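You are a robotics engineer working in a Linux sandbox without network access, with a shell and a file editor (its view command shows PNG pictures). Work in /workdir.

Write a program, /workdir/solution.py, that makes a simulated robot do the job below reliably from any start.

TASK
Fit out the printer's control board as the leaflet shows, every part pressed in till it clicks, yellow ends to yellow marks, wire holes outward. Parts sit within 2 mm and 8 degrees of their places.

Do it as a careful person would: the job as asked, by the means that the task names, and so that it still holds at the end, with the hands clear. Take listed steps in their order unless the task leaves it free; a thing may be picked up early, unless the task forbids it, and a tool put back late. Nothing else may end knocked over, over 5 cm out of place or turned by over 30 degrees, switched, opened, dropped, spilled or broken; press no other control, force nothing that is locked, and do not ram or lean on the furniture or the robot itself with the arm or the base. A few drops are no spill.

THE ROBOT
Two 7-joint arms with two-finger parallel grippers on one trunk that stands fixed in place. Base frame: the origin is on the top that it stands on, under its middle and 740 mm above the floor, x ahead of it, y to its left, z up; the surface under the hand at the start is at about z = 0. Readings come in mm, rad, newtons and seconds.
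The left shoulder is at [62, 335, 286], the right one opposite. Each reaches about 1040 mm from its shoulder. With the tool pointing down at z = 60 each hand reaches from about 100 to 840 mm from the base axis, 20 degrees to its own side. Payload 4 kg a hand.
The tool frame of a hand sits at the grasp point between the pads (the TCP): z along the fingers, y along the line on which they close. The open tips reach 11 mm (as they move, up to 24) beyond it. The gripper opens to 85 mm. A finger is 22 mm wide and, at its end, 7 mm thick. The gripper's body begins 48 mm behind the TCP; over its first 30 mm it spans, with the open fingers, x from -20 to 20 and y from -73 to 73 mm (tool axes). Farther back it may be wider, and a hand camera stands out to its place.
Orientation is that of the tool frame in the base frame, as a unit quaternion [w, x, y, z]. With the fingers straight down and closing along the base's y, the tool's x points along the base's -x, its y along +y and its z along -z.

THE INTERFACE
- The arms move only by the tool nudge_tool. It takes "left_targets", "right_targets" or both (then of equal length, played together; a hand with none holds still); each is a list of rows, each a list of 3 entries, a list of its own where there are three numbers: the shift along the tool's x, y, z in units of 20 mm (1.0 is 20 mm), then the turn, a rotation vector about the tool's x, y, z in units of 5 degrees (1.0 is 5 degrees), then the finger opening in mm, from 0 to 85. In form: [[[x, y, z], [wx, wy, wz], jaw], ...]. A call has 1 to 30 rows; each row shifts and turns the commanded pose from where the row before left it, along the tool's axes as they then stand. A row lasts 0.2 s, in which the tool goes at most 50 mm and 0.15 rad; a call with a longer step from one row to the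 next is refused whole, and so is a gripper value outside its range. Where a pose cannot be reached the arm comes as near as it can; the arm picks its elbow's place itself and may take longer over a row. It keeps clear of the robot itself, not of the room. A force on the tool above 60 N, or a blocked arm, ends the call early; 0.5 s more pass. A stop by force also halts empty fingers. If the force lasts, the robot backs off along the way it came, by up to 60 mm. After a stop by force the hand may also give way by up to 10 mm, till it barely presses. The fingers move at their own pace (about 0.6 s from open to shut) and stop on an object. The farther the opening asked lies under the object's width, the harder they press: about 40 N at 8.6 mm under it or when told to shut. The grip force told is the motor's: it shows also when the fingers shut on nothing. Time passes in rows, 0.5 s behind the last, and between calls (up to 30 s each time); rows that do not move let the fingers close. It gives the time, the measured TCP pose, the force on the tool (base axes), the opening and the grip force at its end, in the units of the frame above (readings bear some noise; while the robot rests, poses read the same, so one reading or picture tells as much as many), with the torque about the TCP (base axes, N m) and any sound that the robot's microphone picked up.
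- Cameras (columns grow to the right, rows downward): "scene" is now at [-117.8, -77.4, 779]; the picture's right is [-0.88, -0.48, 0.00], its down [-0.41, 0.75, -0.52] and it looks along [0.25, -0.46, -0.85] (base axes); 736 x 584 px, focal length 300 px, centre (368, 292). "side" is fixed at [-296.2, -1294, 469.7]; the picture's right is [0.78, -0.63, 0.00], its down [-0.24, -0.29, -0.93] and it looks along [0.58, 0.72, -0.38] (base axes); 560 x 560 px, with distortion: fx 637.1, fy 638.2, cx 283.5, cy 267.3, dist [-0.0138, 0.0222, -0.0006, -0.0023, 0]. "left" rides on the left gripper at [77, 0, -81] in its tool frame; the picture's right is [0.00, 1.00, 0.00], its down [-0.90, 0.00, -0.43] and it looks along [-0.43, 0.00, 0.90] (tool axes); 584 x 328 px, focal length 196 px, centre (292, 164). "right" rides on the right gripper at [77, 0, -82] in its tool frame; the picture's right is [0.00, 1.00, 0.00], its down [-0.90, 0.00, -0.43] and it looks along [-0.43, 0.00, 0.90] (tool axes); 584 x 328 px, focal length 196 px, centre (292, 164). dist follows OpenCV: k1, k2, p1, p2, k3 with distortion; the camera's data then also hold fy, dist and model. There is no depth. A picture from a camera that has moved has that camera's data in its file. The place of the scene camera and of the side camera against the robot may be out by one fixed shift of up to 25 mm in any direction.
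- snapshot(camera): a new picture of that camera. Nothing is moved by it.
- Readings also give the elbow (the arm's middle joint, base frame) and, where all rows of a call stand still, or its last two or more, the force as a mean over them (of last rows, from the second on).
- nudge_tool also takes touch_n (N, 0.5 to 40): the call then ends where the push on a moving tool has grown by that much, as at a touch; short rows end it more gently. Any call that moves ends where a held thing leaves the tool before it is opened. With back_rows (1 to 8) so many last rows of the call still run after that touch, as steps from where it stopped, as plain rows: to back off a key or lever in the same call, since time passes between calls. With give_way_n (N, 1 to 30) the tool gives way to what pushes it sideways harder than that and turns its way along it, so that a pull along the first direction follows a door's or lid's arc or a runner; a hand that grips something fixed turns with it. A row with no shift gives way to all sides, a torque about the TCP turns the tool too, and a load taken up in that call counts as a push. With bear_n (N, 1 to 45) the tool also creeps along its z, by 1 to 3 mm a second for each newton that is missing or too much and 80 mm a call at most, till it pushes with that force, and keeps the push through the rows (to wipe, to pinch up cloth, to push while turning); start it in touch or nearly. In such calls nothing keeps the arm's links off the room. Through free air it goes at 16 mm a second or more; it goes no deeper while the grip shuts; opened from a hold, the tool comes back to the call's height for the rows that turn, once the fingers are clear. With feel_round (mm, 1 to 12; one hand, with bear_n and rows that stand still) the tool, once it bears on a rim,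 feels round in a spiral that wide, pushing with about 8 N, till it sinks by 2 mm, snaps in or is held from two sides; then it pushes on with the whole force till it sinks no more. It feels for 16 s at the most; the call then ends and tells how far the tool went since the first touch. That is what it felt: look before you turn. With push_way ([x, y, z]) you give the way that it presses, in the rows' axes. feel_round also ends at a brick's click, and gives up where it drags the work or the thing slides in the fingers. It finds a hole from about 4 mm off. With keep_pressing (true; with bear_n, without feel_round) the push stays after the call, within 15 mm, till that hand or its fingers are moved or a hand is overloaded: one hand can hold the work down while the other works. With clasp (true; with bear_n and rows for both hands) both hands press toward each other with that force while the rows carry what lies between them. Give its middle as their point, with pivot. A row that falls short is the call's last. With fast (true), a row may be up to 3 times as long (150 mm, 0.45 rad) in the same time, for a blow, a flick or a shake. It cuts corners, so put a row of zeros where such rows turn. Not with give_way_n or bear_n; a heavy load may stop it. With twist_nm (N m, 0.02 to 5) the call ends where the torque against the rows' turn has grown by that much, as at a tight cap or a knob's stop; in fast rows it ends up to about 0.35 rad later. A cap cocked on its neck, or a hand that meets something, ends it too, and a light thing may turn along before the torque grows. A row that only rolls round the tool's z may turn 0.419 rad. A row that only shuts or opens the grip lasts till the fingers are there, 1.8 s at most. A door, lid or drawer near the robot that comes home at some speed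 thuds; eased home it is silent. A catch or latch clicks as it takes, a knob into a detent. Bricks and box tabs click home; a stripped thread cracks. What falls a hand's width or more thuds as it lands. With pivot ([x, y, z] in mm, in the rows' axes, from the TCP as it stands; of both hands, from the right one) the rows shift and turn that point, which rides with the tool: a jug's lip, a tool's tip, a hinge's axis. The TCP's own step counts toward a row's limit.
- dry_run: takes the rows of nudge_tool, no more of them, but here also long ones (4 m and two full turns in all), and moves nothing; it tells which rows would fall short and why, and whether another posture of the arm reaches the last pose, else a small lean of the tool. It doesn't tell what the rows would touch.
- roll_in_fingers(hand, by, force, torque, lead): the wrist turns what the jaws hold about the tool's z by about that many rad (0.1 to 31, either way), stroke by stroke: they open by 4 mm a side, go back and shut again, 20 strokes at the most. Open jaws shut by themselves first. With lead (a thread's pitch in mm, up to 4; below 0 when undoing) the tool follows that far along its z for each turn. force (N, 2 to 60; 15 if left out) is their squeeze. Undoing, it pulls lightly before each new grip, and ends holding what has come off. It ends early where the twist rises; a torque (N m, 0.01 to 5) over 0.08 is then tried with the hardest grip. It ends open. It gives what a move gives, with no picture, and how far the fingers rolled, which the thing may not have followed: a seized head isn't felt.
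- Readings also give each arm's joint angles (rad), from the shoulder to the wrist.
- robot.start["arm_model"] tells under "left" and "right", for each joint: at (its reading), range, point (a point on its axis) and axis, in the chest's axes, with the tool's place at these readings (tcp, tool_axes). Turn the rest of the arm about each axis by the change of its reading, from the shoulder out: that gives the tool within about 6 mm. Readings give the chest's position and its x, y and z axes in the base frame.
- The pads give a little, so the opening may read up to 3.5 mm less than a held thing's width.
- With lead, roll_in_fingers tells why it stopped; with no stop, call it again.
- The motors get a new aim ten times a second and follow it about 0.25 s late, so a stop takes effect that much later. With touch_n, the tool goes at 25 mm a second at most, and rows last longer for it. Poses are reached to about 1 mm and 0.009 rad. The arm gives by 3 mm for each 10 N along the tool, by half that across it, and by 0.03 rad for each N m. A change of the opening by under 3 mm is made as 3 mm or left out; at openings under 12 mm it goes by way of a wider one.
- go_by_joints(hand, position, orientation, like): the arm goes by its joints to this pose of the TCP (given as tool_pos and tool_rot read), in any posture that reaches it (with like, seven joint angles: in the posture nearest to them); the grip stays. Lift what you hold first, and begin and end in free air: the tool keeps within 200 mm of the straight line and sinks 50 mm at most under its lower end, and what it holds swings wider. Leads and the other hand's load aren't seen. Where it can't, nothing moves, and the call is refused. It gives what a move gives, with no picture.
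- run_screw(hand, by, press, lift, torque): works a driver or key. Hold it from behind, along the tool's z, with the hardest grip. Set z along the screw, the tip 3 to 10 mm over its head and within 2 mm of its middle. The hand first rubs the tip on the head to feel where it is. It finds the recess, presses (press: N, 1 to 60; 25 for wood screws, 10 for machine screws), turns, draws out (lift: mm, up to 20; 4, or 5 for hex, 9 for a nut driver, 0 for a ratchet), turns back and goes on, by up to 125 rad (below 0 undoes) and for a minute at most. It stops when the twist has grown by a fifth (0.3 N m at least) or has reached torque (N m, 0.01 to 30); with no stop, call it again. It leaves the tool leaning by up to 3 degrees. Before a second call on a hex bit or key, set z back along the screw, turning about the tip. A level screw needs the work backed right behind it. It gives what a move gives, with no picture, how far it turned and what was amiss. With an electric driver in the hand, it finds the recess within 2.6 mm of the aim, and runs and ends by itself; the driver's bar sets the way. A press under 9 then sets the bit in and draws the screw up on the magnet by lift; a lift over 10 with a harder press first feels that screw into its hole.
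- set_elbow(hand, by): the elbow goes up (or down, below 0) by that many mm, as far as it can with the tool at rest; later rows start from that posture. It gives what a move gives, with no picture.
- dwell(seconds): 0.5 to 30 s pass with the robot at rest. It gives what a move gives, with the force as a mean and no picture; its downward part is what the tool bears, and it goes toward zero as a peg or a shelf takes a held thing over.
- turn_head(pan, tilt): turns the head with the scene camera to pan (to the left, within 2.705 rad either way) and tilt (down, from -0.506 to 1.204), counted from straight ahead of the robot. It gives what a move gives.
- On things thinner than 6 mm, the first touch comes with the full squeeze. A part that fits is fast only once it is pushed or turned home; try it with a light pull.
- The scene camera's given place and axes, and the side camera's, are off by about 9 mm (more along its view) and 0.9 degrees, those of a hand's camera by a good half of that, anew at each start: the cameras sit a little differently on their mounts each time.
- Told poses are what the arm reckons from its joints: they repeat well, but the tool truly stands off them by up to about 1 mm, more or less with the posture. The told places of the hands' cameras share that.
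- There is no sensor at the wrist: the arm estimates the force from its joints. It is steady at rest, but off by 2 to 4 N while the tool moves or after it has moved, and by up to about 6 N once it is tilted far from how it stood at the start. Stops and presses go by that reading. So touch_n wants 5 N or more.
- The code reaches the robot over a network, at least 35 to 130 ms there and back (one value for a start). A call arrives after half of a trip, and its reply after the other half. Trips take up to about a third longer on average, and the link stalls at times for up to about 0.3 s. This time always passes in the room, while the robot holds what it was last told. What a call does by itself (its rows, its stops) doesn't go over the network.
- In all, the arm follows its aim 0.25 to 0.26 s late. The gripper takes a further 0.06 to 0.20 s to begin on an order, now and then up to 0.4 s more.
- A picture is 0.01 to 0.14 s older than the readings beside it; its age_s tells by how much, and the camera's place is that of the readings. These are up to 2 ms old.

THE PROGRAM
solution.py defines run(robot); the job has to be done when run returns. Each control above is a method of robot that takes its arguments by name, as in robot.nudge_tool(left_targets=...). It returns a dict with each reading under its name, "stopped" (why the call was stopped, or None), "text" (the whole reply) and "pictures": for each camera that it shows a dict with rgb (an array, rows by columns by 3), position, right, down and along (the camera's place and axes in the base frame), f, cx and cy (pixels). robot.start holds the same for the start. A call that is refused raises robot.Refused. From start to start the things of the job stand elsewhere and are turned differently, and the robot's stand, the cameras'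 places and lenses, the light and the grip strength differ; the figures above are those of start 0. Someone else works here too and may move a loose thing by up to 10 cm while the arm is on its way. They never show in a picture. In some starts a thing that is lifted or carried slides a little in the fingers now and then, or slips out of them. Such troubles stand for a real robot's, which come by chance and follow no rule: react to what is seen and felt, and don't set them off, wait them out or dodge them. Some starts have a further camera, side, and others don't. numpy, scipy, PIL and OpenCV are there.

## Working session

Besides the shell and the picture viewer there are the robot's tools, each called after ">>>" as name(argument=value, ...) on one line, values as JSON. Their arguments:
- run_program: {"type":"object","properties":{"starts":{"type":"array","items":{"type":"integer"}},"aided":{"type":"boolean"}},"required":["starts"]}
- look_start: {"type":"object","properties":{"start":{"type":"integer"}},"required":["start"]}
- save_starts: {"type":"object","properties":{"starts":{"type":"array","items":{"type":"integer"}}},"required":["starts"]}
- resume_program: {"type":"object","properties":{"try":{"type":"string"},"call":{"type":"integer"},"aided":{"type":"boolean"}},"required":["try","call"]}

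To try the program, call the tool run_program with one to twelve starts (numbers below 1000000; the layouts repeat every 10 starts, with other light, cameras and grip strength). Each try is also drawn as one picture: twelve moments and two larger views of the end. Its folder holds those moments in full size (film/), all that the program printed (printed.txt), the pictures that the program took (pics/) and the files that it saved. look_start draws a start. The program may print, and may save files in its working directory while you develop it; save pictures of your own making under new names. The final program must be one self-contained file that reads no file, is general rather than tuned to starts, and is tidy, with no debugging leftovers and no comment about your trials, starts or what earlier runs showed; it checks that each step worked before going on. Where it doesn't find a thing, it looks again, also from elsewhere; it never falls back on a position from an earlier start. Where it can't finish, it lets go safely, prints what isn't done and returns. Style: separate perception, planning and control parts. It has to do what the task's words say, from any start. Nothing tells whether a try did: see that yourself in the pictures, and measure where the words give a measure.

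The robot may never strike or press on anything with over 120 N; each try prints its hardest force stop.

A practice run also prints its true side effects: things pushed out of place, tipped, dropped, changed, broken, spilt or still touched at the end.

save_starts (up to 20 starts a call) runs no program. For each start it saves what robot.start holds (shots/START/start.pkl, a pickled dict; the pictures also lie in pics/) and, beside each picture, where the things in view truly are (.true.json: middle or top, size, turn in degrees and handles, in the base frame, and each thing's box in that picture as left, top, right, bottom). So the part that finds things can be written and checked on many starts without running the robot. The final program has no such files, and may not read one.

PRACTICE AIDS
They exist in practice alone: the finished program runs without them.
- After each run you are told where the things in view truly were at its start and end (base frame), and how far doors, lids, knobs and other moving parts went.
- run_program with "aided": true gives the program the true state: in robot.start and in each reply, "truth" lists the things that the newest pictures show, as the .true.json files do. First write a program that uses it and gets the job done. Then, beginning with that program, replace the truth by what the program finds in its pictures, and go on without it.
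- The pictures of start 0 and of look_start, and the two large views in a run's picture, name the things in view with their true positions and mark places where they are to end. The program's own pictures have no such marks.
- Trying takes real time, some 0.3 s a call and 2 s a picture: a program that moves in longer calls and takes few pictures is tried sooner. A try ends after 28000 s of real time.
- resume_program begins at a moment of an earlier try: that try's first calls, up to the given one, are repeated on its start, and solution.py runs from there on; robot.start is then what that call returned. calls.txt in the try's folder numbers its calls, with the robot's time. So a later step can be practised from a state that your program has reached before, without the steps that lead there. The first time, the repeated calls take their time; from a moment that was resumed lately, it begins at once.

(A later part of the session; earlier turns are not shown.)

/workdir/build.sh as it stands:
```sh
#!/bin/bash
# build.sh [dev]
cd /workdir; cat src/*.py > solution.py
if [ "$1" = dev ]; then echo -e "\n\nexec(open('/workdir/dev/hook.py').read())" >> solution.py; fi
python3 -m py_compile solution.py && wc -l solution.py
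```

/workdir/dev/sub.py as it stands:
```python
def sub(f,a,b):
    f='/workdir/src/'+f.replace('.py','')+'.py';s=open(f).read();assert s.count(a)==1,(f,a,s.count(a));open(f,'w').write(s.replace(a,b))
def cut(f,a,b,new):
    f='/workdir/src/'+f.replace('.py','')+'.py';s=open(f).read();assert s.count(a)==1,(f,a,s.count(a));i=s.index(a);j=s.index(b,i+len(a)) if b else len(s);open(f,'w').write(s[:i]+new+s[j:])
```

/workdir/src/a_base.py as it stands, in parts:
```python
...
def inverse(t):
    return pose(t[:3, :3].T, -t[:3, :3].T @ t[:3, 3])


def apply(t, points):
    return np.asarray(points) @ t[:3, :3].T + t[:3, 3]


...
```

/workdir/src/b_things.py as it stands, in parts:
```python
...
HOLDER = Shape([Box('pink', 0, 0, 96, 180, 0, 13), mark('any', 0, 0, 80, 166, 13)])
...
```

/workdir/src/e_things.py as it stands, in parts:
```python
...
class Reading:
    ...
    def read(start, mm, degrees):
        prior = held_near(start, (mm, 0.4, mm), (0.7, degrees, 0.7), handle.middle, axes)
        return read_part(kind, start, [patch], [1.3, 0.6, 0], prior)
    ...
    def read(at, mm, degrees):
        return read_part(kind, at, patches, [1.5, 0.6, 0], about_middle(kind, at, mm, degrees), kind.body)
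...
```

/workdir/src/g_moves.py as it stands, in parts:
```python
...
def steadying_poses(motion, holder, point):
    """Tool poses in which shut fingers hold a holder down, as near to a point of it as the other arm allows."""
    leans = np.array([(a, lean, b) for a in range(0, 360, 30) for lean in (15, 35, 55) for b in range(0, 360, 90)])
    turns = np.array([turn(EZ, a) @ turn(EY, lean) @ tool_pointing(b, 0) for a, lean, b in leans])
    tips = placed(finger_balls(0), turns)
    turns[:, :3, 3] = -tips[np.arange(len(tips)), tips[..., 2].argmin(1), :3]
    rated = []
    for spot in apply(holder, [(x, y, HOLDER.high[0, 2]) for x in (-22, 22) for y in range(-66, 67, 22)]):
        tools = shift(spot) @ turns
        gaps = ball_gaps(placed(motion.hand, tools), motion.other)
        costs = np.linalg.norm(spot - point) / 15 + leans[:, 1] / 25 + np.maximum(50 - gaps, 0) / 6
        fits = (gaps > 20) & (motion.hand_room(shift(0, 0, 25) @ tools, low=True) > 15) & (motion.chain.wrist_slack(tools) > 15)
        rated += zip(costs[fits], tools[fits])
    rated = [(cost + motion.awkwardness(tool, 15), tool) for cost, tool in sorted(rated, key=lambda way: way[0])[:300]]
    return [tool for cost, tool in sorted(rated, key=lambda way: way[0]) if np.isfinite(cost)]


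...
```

>>> run_program(starts=[9,19,39], aided=true)

```text
start 9: the program ran to its end; ended at 357 s after 145 calls; force stops 0; side effects: none; picture: runs/027_start9/film.png
truly, at the start (base frame, mm): stepper driver middle [336.0, -83.0, 7.0], turned -161.0 degrees; stepper driver middle [62.0, -26.0, 7.0], turned -135.0 degrees; stepper driver middle [395.0, -118.0, 11.0], turned 44.0 degrees; stepper driver middle [329.0, -255.0, 11.0], turned -117.0 degrees; extruder driver middle [151.0, -114.0, 7.0], turned 76.0 degrees; blade fuse middle [251.0, -604.0, 3.0], turned -84.0 degrees; blade fuse middle [347.0, 13.0, 3.0], turned 165.0 degrees; blade fuse middle [44.0, -252.0, 3.0], turned -162.0 degrees; wide terminal block middle [334.0, 141.0, 7.0], turned -4.0 degrees; wide terminal block middle [385.0, -252.0, 7.0], turned 122.0 degrees; narrow terminal block middle [306.0, 75.0, 6.0], turned 87.0 degrees; narrow terminal block middle [358.0, -185.0, 6.0], turned 154.0 degrees; plug-in relay middle [141.0, 207.0, 8.0], turned 74.0 degrees; radio module middle [243.0, -350.0, 16.0], turned 89.0 degrees; fan bridge middle [371.0, -547.0, 16.0], turned -72.0 degrees; leaflet middle [541.0, -163.0, 133.0], turned -94.0 degrees
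truly, at the end (base frame, mm): stepper driver middle [336.0, -83.0, 7.0], turned -161.0 degrees; stepper driver middle [62.0, -26.0, 7.0], turned -135.0 degrees; stepper driver middle [395.0, -118.0, 11.0], turned 44.0 degrees; stepper driver middle [329.0, -255.0, 11.0], turned -117.0 degrees; extruder driver middle [151.0, -114.0, 7.0], turned 76.0 degrees; blade fuse middle [251.0, -604.0, 3.0], turned -84.0 degrees; blade fuse middle [347.0, 13.0, 3.0], turned 165.0 degrees; blade fuse middle [44.0, -252.0, 3.0], turned -162.0 degrees; wide terminal block middle [334.0, 141.0, 7.0], turned -4.0 degrees; wide terminal block middle [385.0, -252.0, 7.0], turned 122.0 degrees; narrow terminal block middle [306.0, 75.0, 6.0], turned 87.0 degrees; narrow terminal block middle [358.0, -185.0, 6.0], turned 154.0 degrees; plug-in relay middle [141.0, 207.0, 8.0], turned 74.0 degrees; radio module middle [241.0, -250.0, 36.0], turned -90.0 degrees; fan bridge middle [371.0, -547.0, 16.0], turned -72.0 degrees; broken fan middle [305.0, 600.0, 8.0], turned -102.0 degrees
Not fitted: E (extruder driver), Z2 (stepper driver), Z1 (stepper driver), Y (stepper driver), X (stepper driver), 20A (20 A fuse), 15A (15 A fuse), 10A (10 A fuse), RELAY (relay), FAN (narrow terminal block), HOT END (narrow terminal block), BED (wide terminal block), POWER (wide terminal block), FANS (fan bridge)
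real 0 troubles 272s cpu 59s sim 357s views 31 calls 145 mem 303

start 19: the program ran to its end; ended at 396 s after 178 calls; force stops 0; side effects: none; picture: runs/027_start19/film.png
truly, at the start (base frame, mm): stepper driver middle [336.0, -83.0, 7.0], turned -161.0 degrees; stepper driver middle [62.0, -26.0, 7.0], turned -135.0 degrees; stepper driver middle [395.0, -118.0, 11.0], turned 44.0 degrees; stepper driver middle [329.0, -255.0, 11.0], turned -117.0 degrees; extruder driver middle [151.0, -114.0, 7.0], turned 76.0 degrees; blade fuse middle [251.0, -604.0, 3.0], turned -84.0 degrees; blade fuse middle [347.0, 13.0, 3.0], turned 165.0 degrees; blade fuse middle [44.0, -252.0, 3.0], turned -162.0 degrees; wide terminal block middle [334.0, 141.0, 7.0], turned -4.0 degrees; wide terminal block middle [385.0, -252.0, 7.0], turned 122.0 degrees; narrow terminal block middle [306.0, 75.0, 6.0], turned 87.0 degrees; narrow terminal block middle [358.0, -185.0, 6.0], turned 154.0 degrees; plug-in relay middle [141.0, 207.0, 8.0], turned 74.0 degrees; radio module middle [243.0, -350.0, 16.0], turned 89.0 degrees; fan bridge middle [371.0, -547.0, 16.0], turned -72.0 degrees; leaflet middle [541.0, -163.0, 133.0], turned -94.0 degrees
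truly, at the end (base frame, mm): stepper driver middle [336.0, -83.0, 7.0], turned -161.0 degrees; stepper driver middle [62.0, -26.0, 7.0], turned -135.0 degrees; stepper driver middle [395.0, -118.0, 11.0], turned 44.0 degrees; stepper driver middle [329.0, -255.0, 11.0], turned -117.0 degrees; extruder driver middle [151.0, -114.0, 7.0], turned 76.0 degrees; blade fuse middle [251.0, -604.0, 3.0], turned -84.0 degrees; blade fuse middle [347.0, 13.0, 3.0], turned 165.0 degrees; blade fuse middle [44.0, -252.0, 3.0], turned -162.0 degrees; wide terminal block middle [334.0, 141.0, 7.0], turned -4.0 degrees; wide terminal block middle [385.0, -252.0, 7.0], turned 122.0 degrees; narrow terminal block middle [381.0, 32.0, 6.0], turned 84.0 degrees; narrow terminal block middle [358.0, -185.0, 6.0], turned 154.0 degrees; plug-in relay middle [141.0, 207.0, 8.0], turned 74.0 degrees; radio module middle [241.0, -250.0, 37.0], turned -91.0 degrees; fan bridge middle [371.0, -547.0, 16.0], turned -72.0 degrees; broken fan middle [305.0, 600.0, 8.0], turned -102.0 degrees
Not fitted: E (extruder driver), Z2 (stepper driver), Z1 (stepper driver), Y (stepper driver), X (stepper driver), 20A (20 A fuse), 15A (15 A fuse), 10A (10 A fuse), RELAY (relay), FAN (narrow terminal block), HOT END (narrow terminal block), BED (wide terminal block), POWER (wide terminal block), FANS (fan bridge)
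real 0 troubles 293s cpu 68s sim 396s views 44 calls 178 mem 293

start 39: the program ran to its end; ended at 363 s after 136 calls; force stops 0; side effects: none; picture: runs/027_start39/film.png
truly, at the start (base frame, mm): stepper driver middle [336.0, -83.0, 7.0], turned -161.0 degrees; stepper driver middle [395.0, -118.0, 11.0], turned 44.0 degrees; stepper driver middle [329.0, -255.0, 11.0], turned -117.0 degrees; extruder driver middle [151.0, -114.0, 7.0], turned 76.0 degrees; blade fuse middle [251.0, -604.0, 3.0], turned -84.0 degrees; blade fuse middle [347.0, 13.0, 3.0], turned 165.0 degrees; blade fuse middle [44.0, -252.0, 3.0], turned -162.0 degrees; wide terminal block middle [334.0, 141.0, 7.0], turned -4.0 degrees; wide terminal block middle [385.0, -252.0, 7.0], turned 122.0 degrees; narrow terminal block middle [306.0, 75.0, 6.0], turned 87.0 degrees; narrow terminal block middle [358.0, -185.0, 6.0], turned 154.0 degrees; plug-in relay middle [141.0, 207.0, 8.0], turned 74.0 degrees; radio module middle [243.0, -350.0, 16.0], turned 89.0 degrees; fan bridge middle [371.0, -547.0, 16.0], turned -72.0 degrees; leaflet middle [541.0, -163.0, 133.0], turned -94.0 degrees; thing middle [554.0, 280.0, 83.0], turned 90.0 degrees
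truly, at the end (base frame, mm): stepper driver middle [336.0, -83.0, 7.0], turned -161.0 degrees; stepper driver middle [395.0, -118.0, 11.0], turned 44.0 degrees; stepper driver middle [329.0, -255.0, 11.0], turned -117.0 degrees; extruder driver middle [151.0, -114.0, 7.0], turned 76.0 degrees; blade fuse middle [251.0, -604.0, 3.0], turned -84.0 degrees; blade fuse middle [347.0, 13.0, 3.0], turned 165.0 degrees; blade fuse middle [44.0, -252.0, 3.0], turned -162.0 degrees; wide terminal block middle [334.0, 141.0, 7.0], turned -4.0 degrees; wide terminal block middle [385.0, -252.0, 7.0], turned 122.0 degrees; narrow terminal block middle [306.0, 75.0, 6.0], turned 87.0 degrees; narrow terminal block middle [358.0, -185.0, 6.0], turned 154.0 degrees; plug-in relay middle [141.0, 207.0, 8.0], turned 74.0 degrees; radio module middle [241.0, -250.0, 37.0], turned -90.0 degrees; fan bridge middle [371.0, -547.0, 16.0], turned -72.0 degrees; broken fan middle [305.0, 600.0, 8.0], turned -102.0 degrees
Not fitted: E (extruder driver), Z2 (stepper driver), Z1 (stepper driver), Y (stepper driver), X (stepper driver), 20A (20 A fuse), 15A (15 A fuse), 10A (10 A fuse), RELAY (relay), FAN (narrow terminal block), HOT END (narrow terminal block), BED (wide terminal block), POWER (wide terminal block), FANS (fan bridge)
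real 0 troubles 260s cpu 52s sim 363s views 26 calls 136 mem 297
```

```bash
cd /workdir && for s in 9 19 39; do echo == $s; W=150 dev/lg 27.$s 1 400 | sed -n '/MOVE/,$p' | grep -v "_g<swing" | head -75; done
```

```text
== 9
 MOVE d007_plan RADIO radio module [243. -350.1 15.9] left h2 tilt 4>4 cost 13.7 [2.3 4.] SEAT 1.3s pad [-0.2 -0. 23.3]
 #70 201 nu1 l [302.4 -179.5 128.] F [1.6 -2.4 -2.1] g 85.3 _views<calibrate
 view 21 _views<calibrate
 #73 208 nu1 l [244.4 -161.9 142.4] F [2.5 -0.2 -0.6] g 85.3 _views<calibrate
 view 22 _views<calibrate
 #76 213 nu1 l [226.2 -180.8 142.5] F [1.4 0.5 -1.8] g 85.3 _views<calibrate
 view 23 _views<calibrate
 view 24 _views<calibrate
 #82 226 nu2 l [132.4 -180.8 57.5] F [3.2 -1.8 0.] g 85.3 _views<calibrate
 view 25 _views<calibrate
 #84 227 nu2 l [132.5 -179.9 108.1] F [1.8 -1.1 -1.5] g 85.3 _views<calibrate
 #87 233 nu1 l [197.6 -97.9 93.4] F [3.5 -0.7 -0.3] g 85.3 _views<calibrate
 view 26 _views<calibrate
 CAL d008_cal [-3.4 1.2 -0.2 -0.2 0.2 -0.1] board [245.8 -180.1 25.6 0. 0. -0.] 0.6 7.7s
 CAL d009_cal [-3.4 1.3 -0.2 -0.2 0.2 -0.1] board [245.8 -180.1 25.6 0. 0. -0.] 0.6 8.2s
 #90 252 nu1 l [198.4 -97.6 113.7] F [2.3 -1.2 -2.6] g 37.7 _reach
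 #93 259 nu1 l [243.2 -346. 78.1] F [2.4 -1.7 -0.7] g 37.7 _reach
 #94 260 nu1 l [242.8 -345.5 71.8] F [3.2 -2. -1.8] g 37.7 _reach
 #95 261 nu1 l [242.9 -345.5 75.5] F [2.6 -1.4 -1.8] g 37.7 _reach
 view 27 _confirm<_take
 CONF d010_conf 27 [0.5 0. 0.] 0.0deg expl 0.62 TRUE radio module d[-0.5 0.1 0.1] yaw89.0 tilt0
 #97 263 nu7 l [243. -348.3 38.7] F [2.5 -2.3 -0.1] g 37.7 t11 feel_along<_get_round
 view 28 _confirm<_take
 CONF d011_conf 28 [-0.1 0. 0.] 0.3deg expl 0.49 TRUE radio module d[-0.4 0.1 0.1] yaw89.0 tilt0
 #99 265 nu6 l [243.5 -348.9 36.4] F [2.8 -1.3 1.8] g 37.7 t7 _take
 #100 266 nu1 l [243.5 -348.8 36.4] F [2.9 -1.9 0.8] g 37.7 _take
 #101 268 nu3 l [243. -348.7 37.6] F [1.3 -0.9 1.1] g 26.0 grip<_take
 #105 282 nu2 r [222. -428. 57.3] F [0.3 -0.8 0.6] g 0.0 holding_down<__enter__
 #106 284 nu7 r [222.4 -429.4 33.2] F [0.2 -1. -0.1] g 0.0 t10 holding_down<__enter__
 #107 285 nu4 r [222.2 -429.4 31.3] F [-2.6 0.7 47.] g 0.0 {'bear_n': 45.0} press<press
 PRESS [-0.2 0. -1.9] 1.8deg None None
 #108 286 nu3 l [243.2 -348.8 37.5] F [6.2 -6.4 -4.3] g 26.0 work_loose<_pull_out
 #109 288 nu3 l [242.4 -348.9 37.7] F [10.7 -8.5 -8.2] g 26.0 work_loose<_pull_out
 #110 289 nu3 l [241.2 -348.3 38.1] F [14.4 -11.6 -12.8] g 26.0 work_loose<_pull_out
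 #111 290 nu3 l [239.3 -347.8 38.8] F [17.2 -9.8 -12.1] g 26.0 work_loose<_pull_out
 #112 291 nu3 l [237.3 -347.1 39.] F [19.9 -10.1 -12.8] g 26.0 work_loose<_pull_out
 #113 292 nu3 l [235. -346.8 39.6] F [21.2 -8.1 -12.] g 26.0 work_loose<_pull_out
 #114 294 nu3 l [232.7 -346.4 39.9] F [23. -7.7 -11.2] g 26.0 work_loose<_pull_out
 #115 295 nu3 l [230.3 -345.8 40.4] F [24.7 -7.2 -11.3] g 26.0 work_loose<_pull_out
 #116 296 nu3 l [228.4 -345.3 41.] F [22.9 -8.1 -13.4] g 26.0 work_loose<_pull_out
 #117 297 nu3 l [207.4 -348.7 52.6] F [1. -0.9 -1.9] g 26.0 work_loose<_pull_out
 #118 299 nu4 r [222.2 -431.7 38.4] F [0. -1.5 -0.9] g 0.0 draw_back<holding_down
 #119 300 nu3 r [222.1 -429.5 58.2] F [0.1 1. -2.4] g 0.0 draw_back<holding_down
 #123 306 nu5 l [208.2 -348.5 97.8] F [3.6 -2.1 -2.6] g 26.0 _lift<_take
 #125 313 nu23 l [105.8 -164.8 90.6] F [4.9 -0.8 -1.4] g 26.0 _carry<_c
 CARRY True 211mm 144deg 1.2s [1.3, 0.7, -0.3, 1.5, 0.2, 0.9, -0.7]
 view 29 _read_hold<_check_hold
 HAND d012_hand 29 [0.2 -0.1 0.8 -0.3 -0.5 -0.2] expl 0.78 0.2s TRUE radio module d[-0.6 0.5 -1.8] yaw-55.0 tilt1
 #128 316 nu5 l [240.8 -250.8 87.3] F [1.3 -1.4 -0.8] g 26.0 _carry<_c
 CARRY True 160mm 35deg 0.9s [1.1, 1.0, -0.4, 1.1, 0.4, 1.2, 0.1]
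 view 30 _aim<_insert
 BOARD 30 [0.9 0.1 -0.1 -0.1 -0. 0.2] 0.2s
 #130 318 nu4 l [241.7 -250.5 69.9] F [1.8 -2.4 -0.1] g 26.0 t11 feel_along<_aim
 view 31 _aim<_insert
 BOARD 31 [0.7 0.3 -0.2 0. -0.1 -0.1] 0.2s
 #132 319 nu1 l [241.4 -250.3 68.1] F [1.7 -2.2 -0.2] g 26.0 t11 feel_along<_aim
 #133 320 nu1 l [241.5 -250.6 67.] F [2.5 -2.5 0.4] g 26.0 t11 _aim<_insert
 #134 321 nu1 l [241.3 -251.5 65.7] F [3.5 -3.7 2.] g 26.0 t11 _aim<_insert
 depth -2.4 at [-0.1 -0.9 8.4 -0.4 0. -0.]
 #135 322 nu4 l [241.5 -251.4 61.9] F [3.5 -2.7 10.9] g 26.0 {'bear_n': 15.0} press<press
 PRESS [0.2 0.1 -3.8] 0.4deg None None
 depth 1.4 at [0.2 -0.9 4.6 -0.7 -0.1 0.1]
 #136 339 nu4 l [241.2 -251.5 58.4] F [3.2 -3.1 0.5] g 26.0 {'bear_n': 18.0, 'feel_round': 2.0} STOP: it sank and bears again, or is held from two sid
 PRESS [-0.3 -0.1 -3.5] 0.4deg snap STOP: it sank and bears again, or is held from two sides; the commanded pose is now the measured one
 depth 4.9 at [-0. -1. 1.1 -0.6 -0.4 0.4]
 depth 4.9 at [-0. -1. 1.1 -0.6 -0.4 0.4]
 final [-0. -1. 1.1 -0.6 -0.4 0.4] open 6.0
 #138 342 nu5 l [240.5 -253.3 94.1] F [1.6 -0.2 -0.8] g 38.0 draw_back<_release
!!! Not fitted: E (extruder driver), Z2 (stepper driver), Z1 (stepper driver), Y (stepper driver), X (stepper driver), 20A (20 A fuse), 15A (15 A fuse
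!!! real 0 troubles 272s cpu 59s sim 357s views 31 calls 145 mem 303
== 19
 MOVE d009_plan RADIO radio module [243.2 -350.3 15.7] left h2 tilt 4>4 cost 13.7 [2.3 4.] SEAT 1.2s pad [-0.6 -0. 23.7]
 view 34 _views<calibrate
 view 35 _views<calibrate
 view 36 _views<calibrate
 #112 261 nu1 l [245.9 -161.2 141.6] F [-0.5 -0.2 -0.3] g 85.2 _views<calibrate
 view 37 _views<calibrate
 #116 270 nu2 l [301.2 -82.7 57.7] F [0. -0.3 -0.5] g 85.2 _views<calibrate
 view 38 _views<calibrate
 #118 271 nu2 l [300.6 -82.4 107.9] F [-0.2 0.1 -1.7] g 85.2 _views<calibrate
 #121 277 nu1 l [197.7 -97.4 94.3] F [-0.6 -1.6 0.1] g 85.2 _views<calibrate
 view 39 _views<calibrate
 CAL d010_cal [-1. -3.1 0.3 0.5 0.6 0.5] board [243.8 -179.6 25.6 0.1 0.2 -0.1] 0.8 7.9s
 CAL d011_cal [-1. -3.1 0.3 0.5 0.5 0.5] board [243.8 -179.6 25.6 0.1 0.1 -0.1] 0.8 7.5s
 #124 296 nu1 l [198.6 -98. 114.6] F [-0.7 -0.4 -1.1] g 37.7 _reach
 #127 310 nu1 l [242.3 -347.4 77.5] F [0.3 -0.1 0.3] g 37.7 _reach
 view 40 _confirm<_take
 CONF d012_conf 40 [-0.9 1.2 -0.] 0.7deg expl 0.66 TRUE radio module d[0.8 -1. 0.3] yaw89.0 tilt0
 #129 313 nu7 l [242.5 -345.1 36.1] F [0.9 -0.5 -1.3] g 37.7 t11 feel_along<_get_round
 #130 314 nu2 l [242.3 -347.1 39.9] F [0.5 -1.4 -1.4] g 37.7 t11 feel_along<_get_round
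 view 41 _confirm<_take
 CONF d013_conf 41 [0.1 -0.8 -0.] 0.3deg expl 0.49 TRUE radio module d[0.7 -0.1 0.3] yaw89.0 tilt0
 #132 315 nu2 l [242.2 -346.8 39.4] F [0.2 -1.1 -1.2] g 37.7 t10 _take
 #133 316 nu6 l [242.1 -347.9 35.5] F [-0.1 -1.2 0.6] g 37.7 t7 _take
 #134 317 nu1 l [242.2 -347.7 35.5] F [0.2 -0.6 0.1] g 37.7 _take
 #135 319 nu3 l [242.3 -348. 37.2] F [-0.2 -0.7 1.8] g 25.9 grip<_take
 #139 333 nu2 r [222.3 -428.6 57.2] F [2.6 -1. 0.] g 0.0 holding_down<__enter__
 #140 334 nu6 r [222.2 -429.2 33.] F [1.9 -0.2 0.5] g 0.0 t10 holding_down<__enter__
 #141 336 nu4 r [222.1 -430.7 31.] F [3.7 8.2 37.6] g 0.0 {'bear_n': 45.0} press<press
 PRESS [-0.1 -1.5 -2.] 1.7deg None None
 #142 337 nu3 l [242. -347.9 37.2] F [4.6 -5.7 -3.5] g 25.9 work_loose<_pull_out
 #143 338 nu3 l [241.3 -347.8 37.] F [8.2 -6.6 -4.9] g 25.9 work_loose<_pull_out
 #144 339 nu3 l [239.2 -346.9 37.6] F [12. -10.6 -13.] g 25.9 work_loose<_pull_out
 #145 340 nu3 l [237.2 -346.4 37.8] F [14.2 -11. -12.2] g 25.9 work_loose<_pull_out
 #146 341 nu3 l [235.5 -345.8 38.4] F [16.4 -9.1 -11.7] g 25.9 work_loose<_pull_out
 #147 343 nu3 l [233.3 -345.3 38.6] F [18.8 -9.3 -11.5] g 25.9 work_loose<_pull_out
 #148 344 nu3 l [231. -345.1 39.2] F [20.4 -8.7 -11.7] g 25.9 work_loose<_pull_out
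 #149 345 nu3 l [228.9 -344.5 39.5] F [22.7 -8.1 -9.7] g 25.9 work_loose<_pull_out
 #150 346 nu3 l [226.6 -344.4 40.1] F [20.6 -7.5 -12.6] g 25.9 work_loose<_pull_out
 #151 347 nu3 l [206. -347.4 51.7] F [-0.8 -0.6 -1.4] g 25.9 work_loose<_pull_out
 #152 349 nu4 r [221.9 -431.7 39.2] F [1.5 -0.6 -1.] g 0.0 draw_back<holding_down
 #153 350 nu3 r [222.3 -428.9 57.] F [2.1 -0.8 -0.6] g 0.0 draw_back<holding_down
 #156 355 nu5 l [206.9 -346.9 96.7] F [-0.8 1. -2.2] g 25.9 _lift<_take
 #158 362 nu25 l [108.4 -170.7 90.7] F [0.5 -1.5 0.] g 25.9 _carry<_c
 CARRY True 202mm 144deg 1.1s [1.3, 0.8, -0.3, 1.5, 0.2, 1.0, -0.7]
 view 42 _read_hold<_check_hold
 HAND d014_hand 42 [0.3 0.4 0.9 -0.3 -0.7 -0.3] expl 0.82 0.2s TRUE radio module d[1. -1. -2.5] yaw-55.0 tilt1
 #161 365 nu5 l [242.4 -251.7 86.1] F [-0.2 0.9 -1.6] g 25.9 _carry<_c
 CARRY True 156mm 35deg 0.8s [1.1, 1.0, -0.4, 1.0, 0.4, 1.2, 0.1]
 view 43 _aim<_insert
 BOARD 43 [-1.1 0.5 0.2 -0. -0. -0.1] 0.1s
 #163 366 nu4 l [240.7 -250.9 69.9] F [0.3 0.4 -0.1] g 25.9 t11 feel_along<_aim
 view 44 _aim<_insert
 BOARD 44 [-1.2 0.6 -0.1 0.1 -0. -0.1] 0.2s
 #165 367 nu1 l [240.3 -251. 67.5] F [0.5 1.1 -0.4] g 25.9 t11 feel_along<_aim
 #166 368 nu1 l [240.7 -251. 65.8] F [1.1 1.4 -1.] g 25.9 t11 _aim<_insert
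 #167 369 nu1 l [240.3 -251.3 65.3] F [0. -0.2 -0.3] g 25.9 t11 _aim<_insert
 depth -2.7 at [-0.2 -0.6 8.7 -0.2 -0. -0.]
 #168 370 nu4 l [240.2 -251.1 61.] F [0.4 -1.3 12.6] g 25.9 {'bear_n': 15.0} press<press
 PRESS [-0.1 0.2 -4.3] 0.5deg None None
 depth 1.7 at [-0.2 -0.5 4.3 -0.5 -0.2 -0.3]
 #169 380 nu4 l [240.1 -251.5 58.2] F [0. -0.2 -0.7] g 25.9 {'bear_n': 18.0, 'feel_round': 2.0} STOP: it sank and bears again, or is held from two sid
 PRESS [-0.1 -0.4 -2.8] 0.5deg snap STOP: it sank and bears again, or is held from two sides; the commanded pose is now the measured one
 depth 4.4 at [-0.3 -0.7 1.6 -0.1 -0.3 -0.3]
 depth 4.4 at [-0.3 -0.7 1.6 -0.1 -0.3 -0.3]
 final [-0.3 -0.7 1.6 -0.1 -0.3 -0.3] open 6.0
 #171 383 nu5 l [240.2 -253.6 94.4] F [0.1 -1.4 -2.6] g 37.9 draw_back<_release
!!! Not fitted: E (extruder driver), Z2 (stepper driver), Z1 (stepper driver), Y (stepper driver), X (stepper driver), 20A (20 A fuse), 15A (15 A fuse
!!! real 0 troubles 293s cpu 68s sim 396s views 44 calls 178 mem 293
== 39
 MOVE d005_plan RADIO radio module [243.1 -350.8 14.9] left h2 tilt 1>0 cost 14.1 [1.9 4.] SEAT 1.2s pad [-0.2 -0. 24.1]
 #63 204 nu1 l [302.9 -180.1 128.8] F [1. 0.1 1.] g 85.2 _views<calibrate
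 view 16 _views<calibrate
 #66 210 nu1 l [244.5 -161.5 141.7] F [0.6 1.5 0.6] g 85.2 _views<calibrate
 view 17 _views<calibrate
 view 18 _views<calibrate
 view 19 _views<calibrate
 #74 237 nu2 l [302.2 -82.3 57.5] F [1.1 -0.5 2.3] g 85.2 _views<calibrate
 view 20 _views<calibrate
 #76 238 nu2 l [302.4 -82. 107.6] F [3.9 -0.1 1.3] g 85.2 _views<calibrate
 #79 244 nu1 l [197.4 -98.1 93.2] F [0. 1.6 6.2] g 85.2 _views<calibrate
 view 21 _views<calibrate
 CAL d006_cal [1.8 -3.9 2.2 -0.2 -0.3 0.1] board [245.2 -180. 25.6 0. 0.1 0.] 0.8 8.8s
 CAL d007_cal [1.9 -3.9 2.2 -0.2 -0.3 0.1] board [245.2 -180. 25.6 0. 0.1 0.] 0.8 6.5s
 #82 262 nu1 l [197.1 -97.1 114.] F [-0.4 -0.3 1.6] g 37.5 _reach
 #85 276 nu1 l [241.9 -350.2 76.1] F [-0.4 1.1 2.1] g 37.5 _reach
 view 22 _confirm<_take
 CONF d008_conf 22 [-0. 0. -0.] 0.0deg expl 0.71 TRUE radio module d[-0.1 0.8 1.1] yaw89.0 tilt0
 #87 279 nu7 l [242.6 -350.5 38.7] F [-0.5 1. 2.6] g 37.5 t11 feel_along<_get_round
 view 23 _confirm<_take
 CONF d009_conf 23 [-0.2 -0. 0.] 0.4deg expl 0.54 TRUE radio module d[0.1 0.8 1.1] yaw89.0 tilt0
 #89 281 nu6 l [243. -350.2 35.6] F [0.6 0.7 3.7] g 37.5 t7 _take
 #90 282 nu1 l [243. -349.9 35.6] F [0.5 1.4 3.1] g 37.5 _take
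 #91 283 nu3 l [242.9 -350.3 37.4] F [0.2 -0.4 4.7] g 26.0 grip<_take
 #94 292 nu2 r [177.8 -427.8 56.8] F [2. -0.8 0.2] g 0.0 holding_down<__enter__
 #95 294 nu6 r [177.9 -428.3 33.6] F [0.7 0. 0.9] g 0.0 t10 holding_down<__enter__
 #96 296 nu4 r [178.4 -430.1 31.2] F [1.3 -1.8 45.2] g 0.0 {'bear_n': 45.0} press<press
 PRESS [0.5 -1.8 -2.4] 1.7deg None None
 #97 297 nu3 l [242.7 -350.1 37.3] F [5.5 -4.6 0.1] g 26.0 work_loose<_pull_out
 #98 298 nu3 l [241.6 -349.5 37.3] F [8.2 -5.2 -4.3] g 26.0 work_loose<_pull_out
 #99 299 nu3 l [239.6 -348.5 38.6] F [10.6 -4.2 -6.9] g 26.0 work_loose<_pull_out
 #100 300 nu3 l [237. -347. 40.8] F [13.5 -4.9 -7.7] g 26.0 work_loose<_pull_out
 #101 302 nu3 l [234.5 -346. 43.5] F [14.2 -4. -9.6] g 26.0 work_loose<_pull_out
 #102 303 nu3 l [232.2 -345.3 43.9] F [16.8 -2.8 -8.7] g 26.0 work_loose<_pull_out
 #103 304 nu3 l [229.3 -344.4 46.4] F [18.1 -2.1 -9.5] g 26.0 work_loose<_pull_out
 #104 305 nu3 l [227.4 -343.7 48.7] F [15.9 -0.2 -10.2] g 26.0 work_loose<_pull_out
 #105 306 nu3 l [226.1 -343.4 50.9] F [13.2 0.2 -9.4] g 26.0 work_loose<_pull_out
 #106 308 nu3 l [224.5 -343.1 53.9] F [11.2 -0.4 -9.3] g 26.0 work_loose<_pull_out
 #107 309 nu3 l [211.5 -350.6 68.7] F [0. 0.9 -0.5] g 26.0 work_loose<_pull_out
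 #108 311 nu4 r [178.4 -432.4 38.9] F [1.4 1.2 1.1] g 0.0 draw_back<holding_down
 #109 312 nu3 r [177.8 -428.5 56.9] F [0.4 -2.5 -0.1] g 0.0 draw_back<holding_down
 #113 319 nu5 l [211.8 -348.9 111.] F [-0.6 -0.5 0.4] g 26.0 _lift<_take
 #115 326 nu22 l [100.3 -164.2 91.] F [-0.3 0.3 0.] g 26.0 _carry<_c
 CARRY True 217mm 144deg 1.5s [1.5, 0.7, 0.0, 1.6, -0.0, 0.8, -0.5]
 view 24 _read_hold<_check_hold
 HAND d010_hand 24 [0.7 0. 1. 0.1 -0.1 -0.2] expl 0.83 0.2s TRUE radio module d[0.1 -1.2 -1.1] yaw-55.0 tilt2
 #118 329 nu5 l [241.2 -250. 87.2] F [-0.8 1.7 1.3] g 26.0 _carry<_c
 CARRY True 165mm 35deg 0.8s [1.2, 0.9, -0.2, 1.2, 0.1, 1.1, 0.2]
 view 25 _aim<_insert
 BOARD 25 [-0.1 0.4 -0.3 -0.1 0.1 0.1] 0.2s
 #120 330 nu4 l [241.6 -249.5 69.9] F [0.5 -0.8 4.2] g 26.0 t11 feel_along<_aim
 view 26 _aim<_insert
 BOARD 26 [-0.6 0.5 -0.4 -0. -0. -0.1] 0.2s
 #122 332 nu1 l [240.8 -249.3 68.2] F [-0.2 0.4 3.2] g 26.0 t11 feel_along<_aim
 #123 332 nu1 l [240.9 -249.3 67.1] F [-0.4 0.3 3.6] g 26.0 t11 _aim<_insert
 #124 333 nu1 l [240.8 -249. 65.] F [-0.3 0.8 3.2] g 26.0 t11 _aim<_insert
 depth -1.4 at [-0.2 0.4 7.4 0. 0. 0.]
 #125 334 nu4 l [241. -248.8 61.9] F [-2.3 2.1 13.7] g 26.0 {'bear_n': 15.0} press<press
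 PRESS [0.2 0.2 -3.1] 0.3deg None None
 depth 1.7 at [0. 0.5 4.3 -0.3 0. 0.]
 #126 345 nu4 l [241.1 -248.7 57.9] F [0. -0.9 1.5] g 26.0 {'bear_n': 18.0, 'feel_round': 2.0} STOP: it sank and bears again, or is held from two side
 PRESS [0.1 0.1 -4.] 0.6deg snap STOP: it sank and bears again, or is held from two sides; the commanded pose is now the measured one
 depth 5.7 at [0.2 0.3 0.3 -0.9 -0.1 0.]
 depth 5.7 at [0.2 0.3 0.3 -0.9 -0.1 0.]
 final [0.2 0.3 0.3 -0.9 -0.1 0.] open 6.0
 #128 348 nu5 l [240.8 -248.5 93.9] F [-0.1 -0.2 0.8] g 38.1 draw_back<_release
!!! Not fitted: E (extruder driver), Z2 (stepper driver), Z1 (stepper driver), Y (stepper driver), X (stepper driver), 20A (20 A fuse), 15A (15 A fuse
!!! real 0 troubles 260s cpu 52s sim 363s views 26 calls 136 mem 297
```

```bash
cd /workdir && cat > /tmp/e.py <<'EOF'
exec(open('/workdir/dev/sub.py').read())
sub('g_moves','''    rated = []
    for spot in apply(holder, [(x, y, HOLDER.high[0, 2]) for x in (-22, 22) for y in range(-66, 67, 22)]):''','''    rated, side = [], np.sign(apply(inverse(holder), point)[0])
    for spot in apply(holder, [(side * x, y, HOLDER.high[0, 2]) for x in (5, 22) for y in range(-66, 67, 22)]):''')
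EOF
python3 /tmp/e.py && cp dev/extra_base.py dev/extra.py && ./build.sh dev
```

```text
3418 solution.py
```

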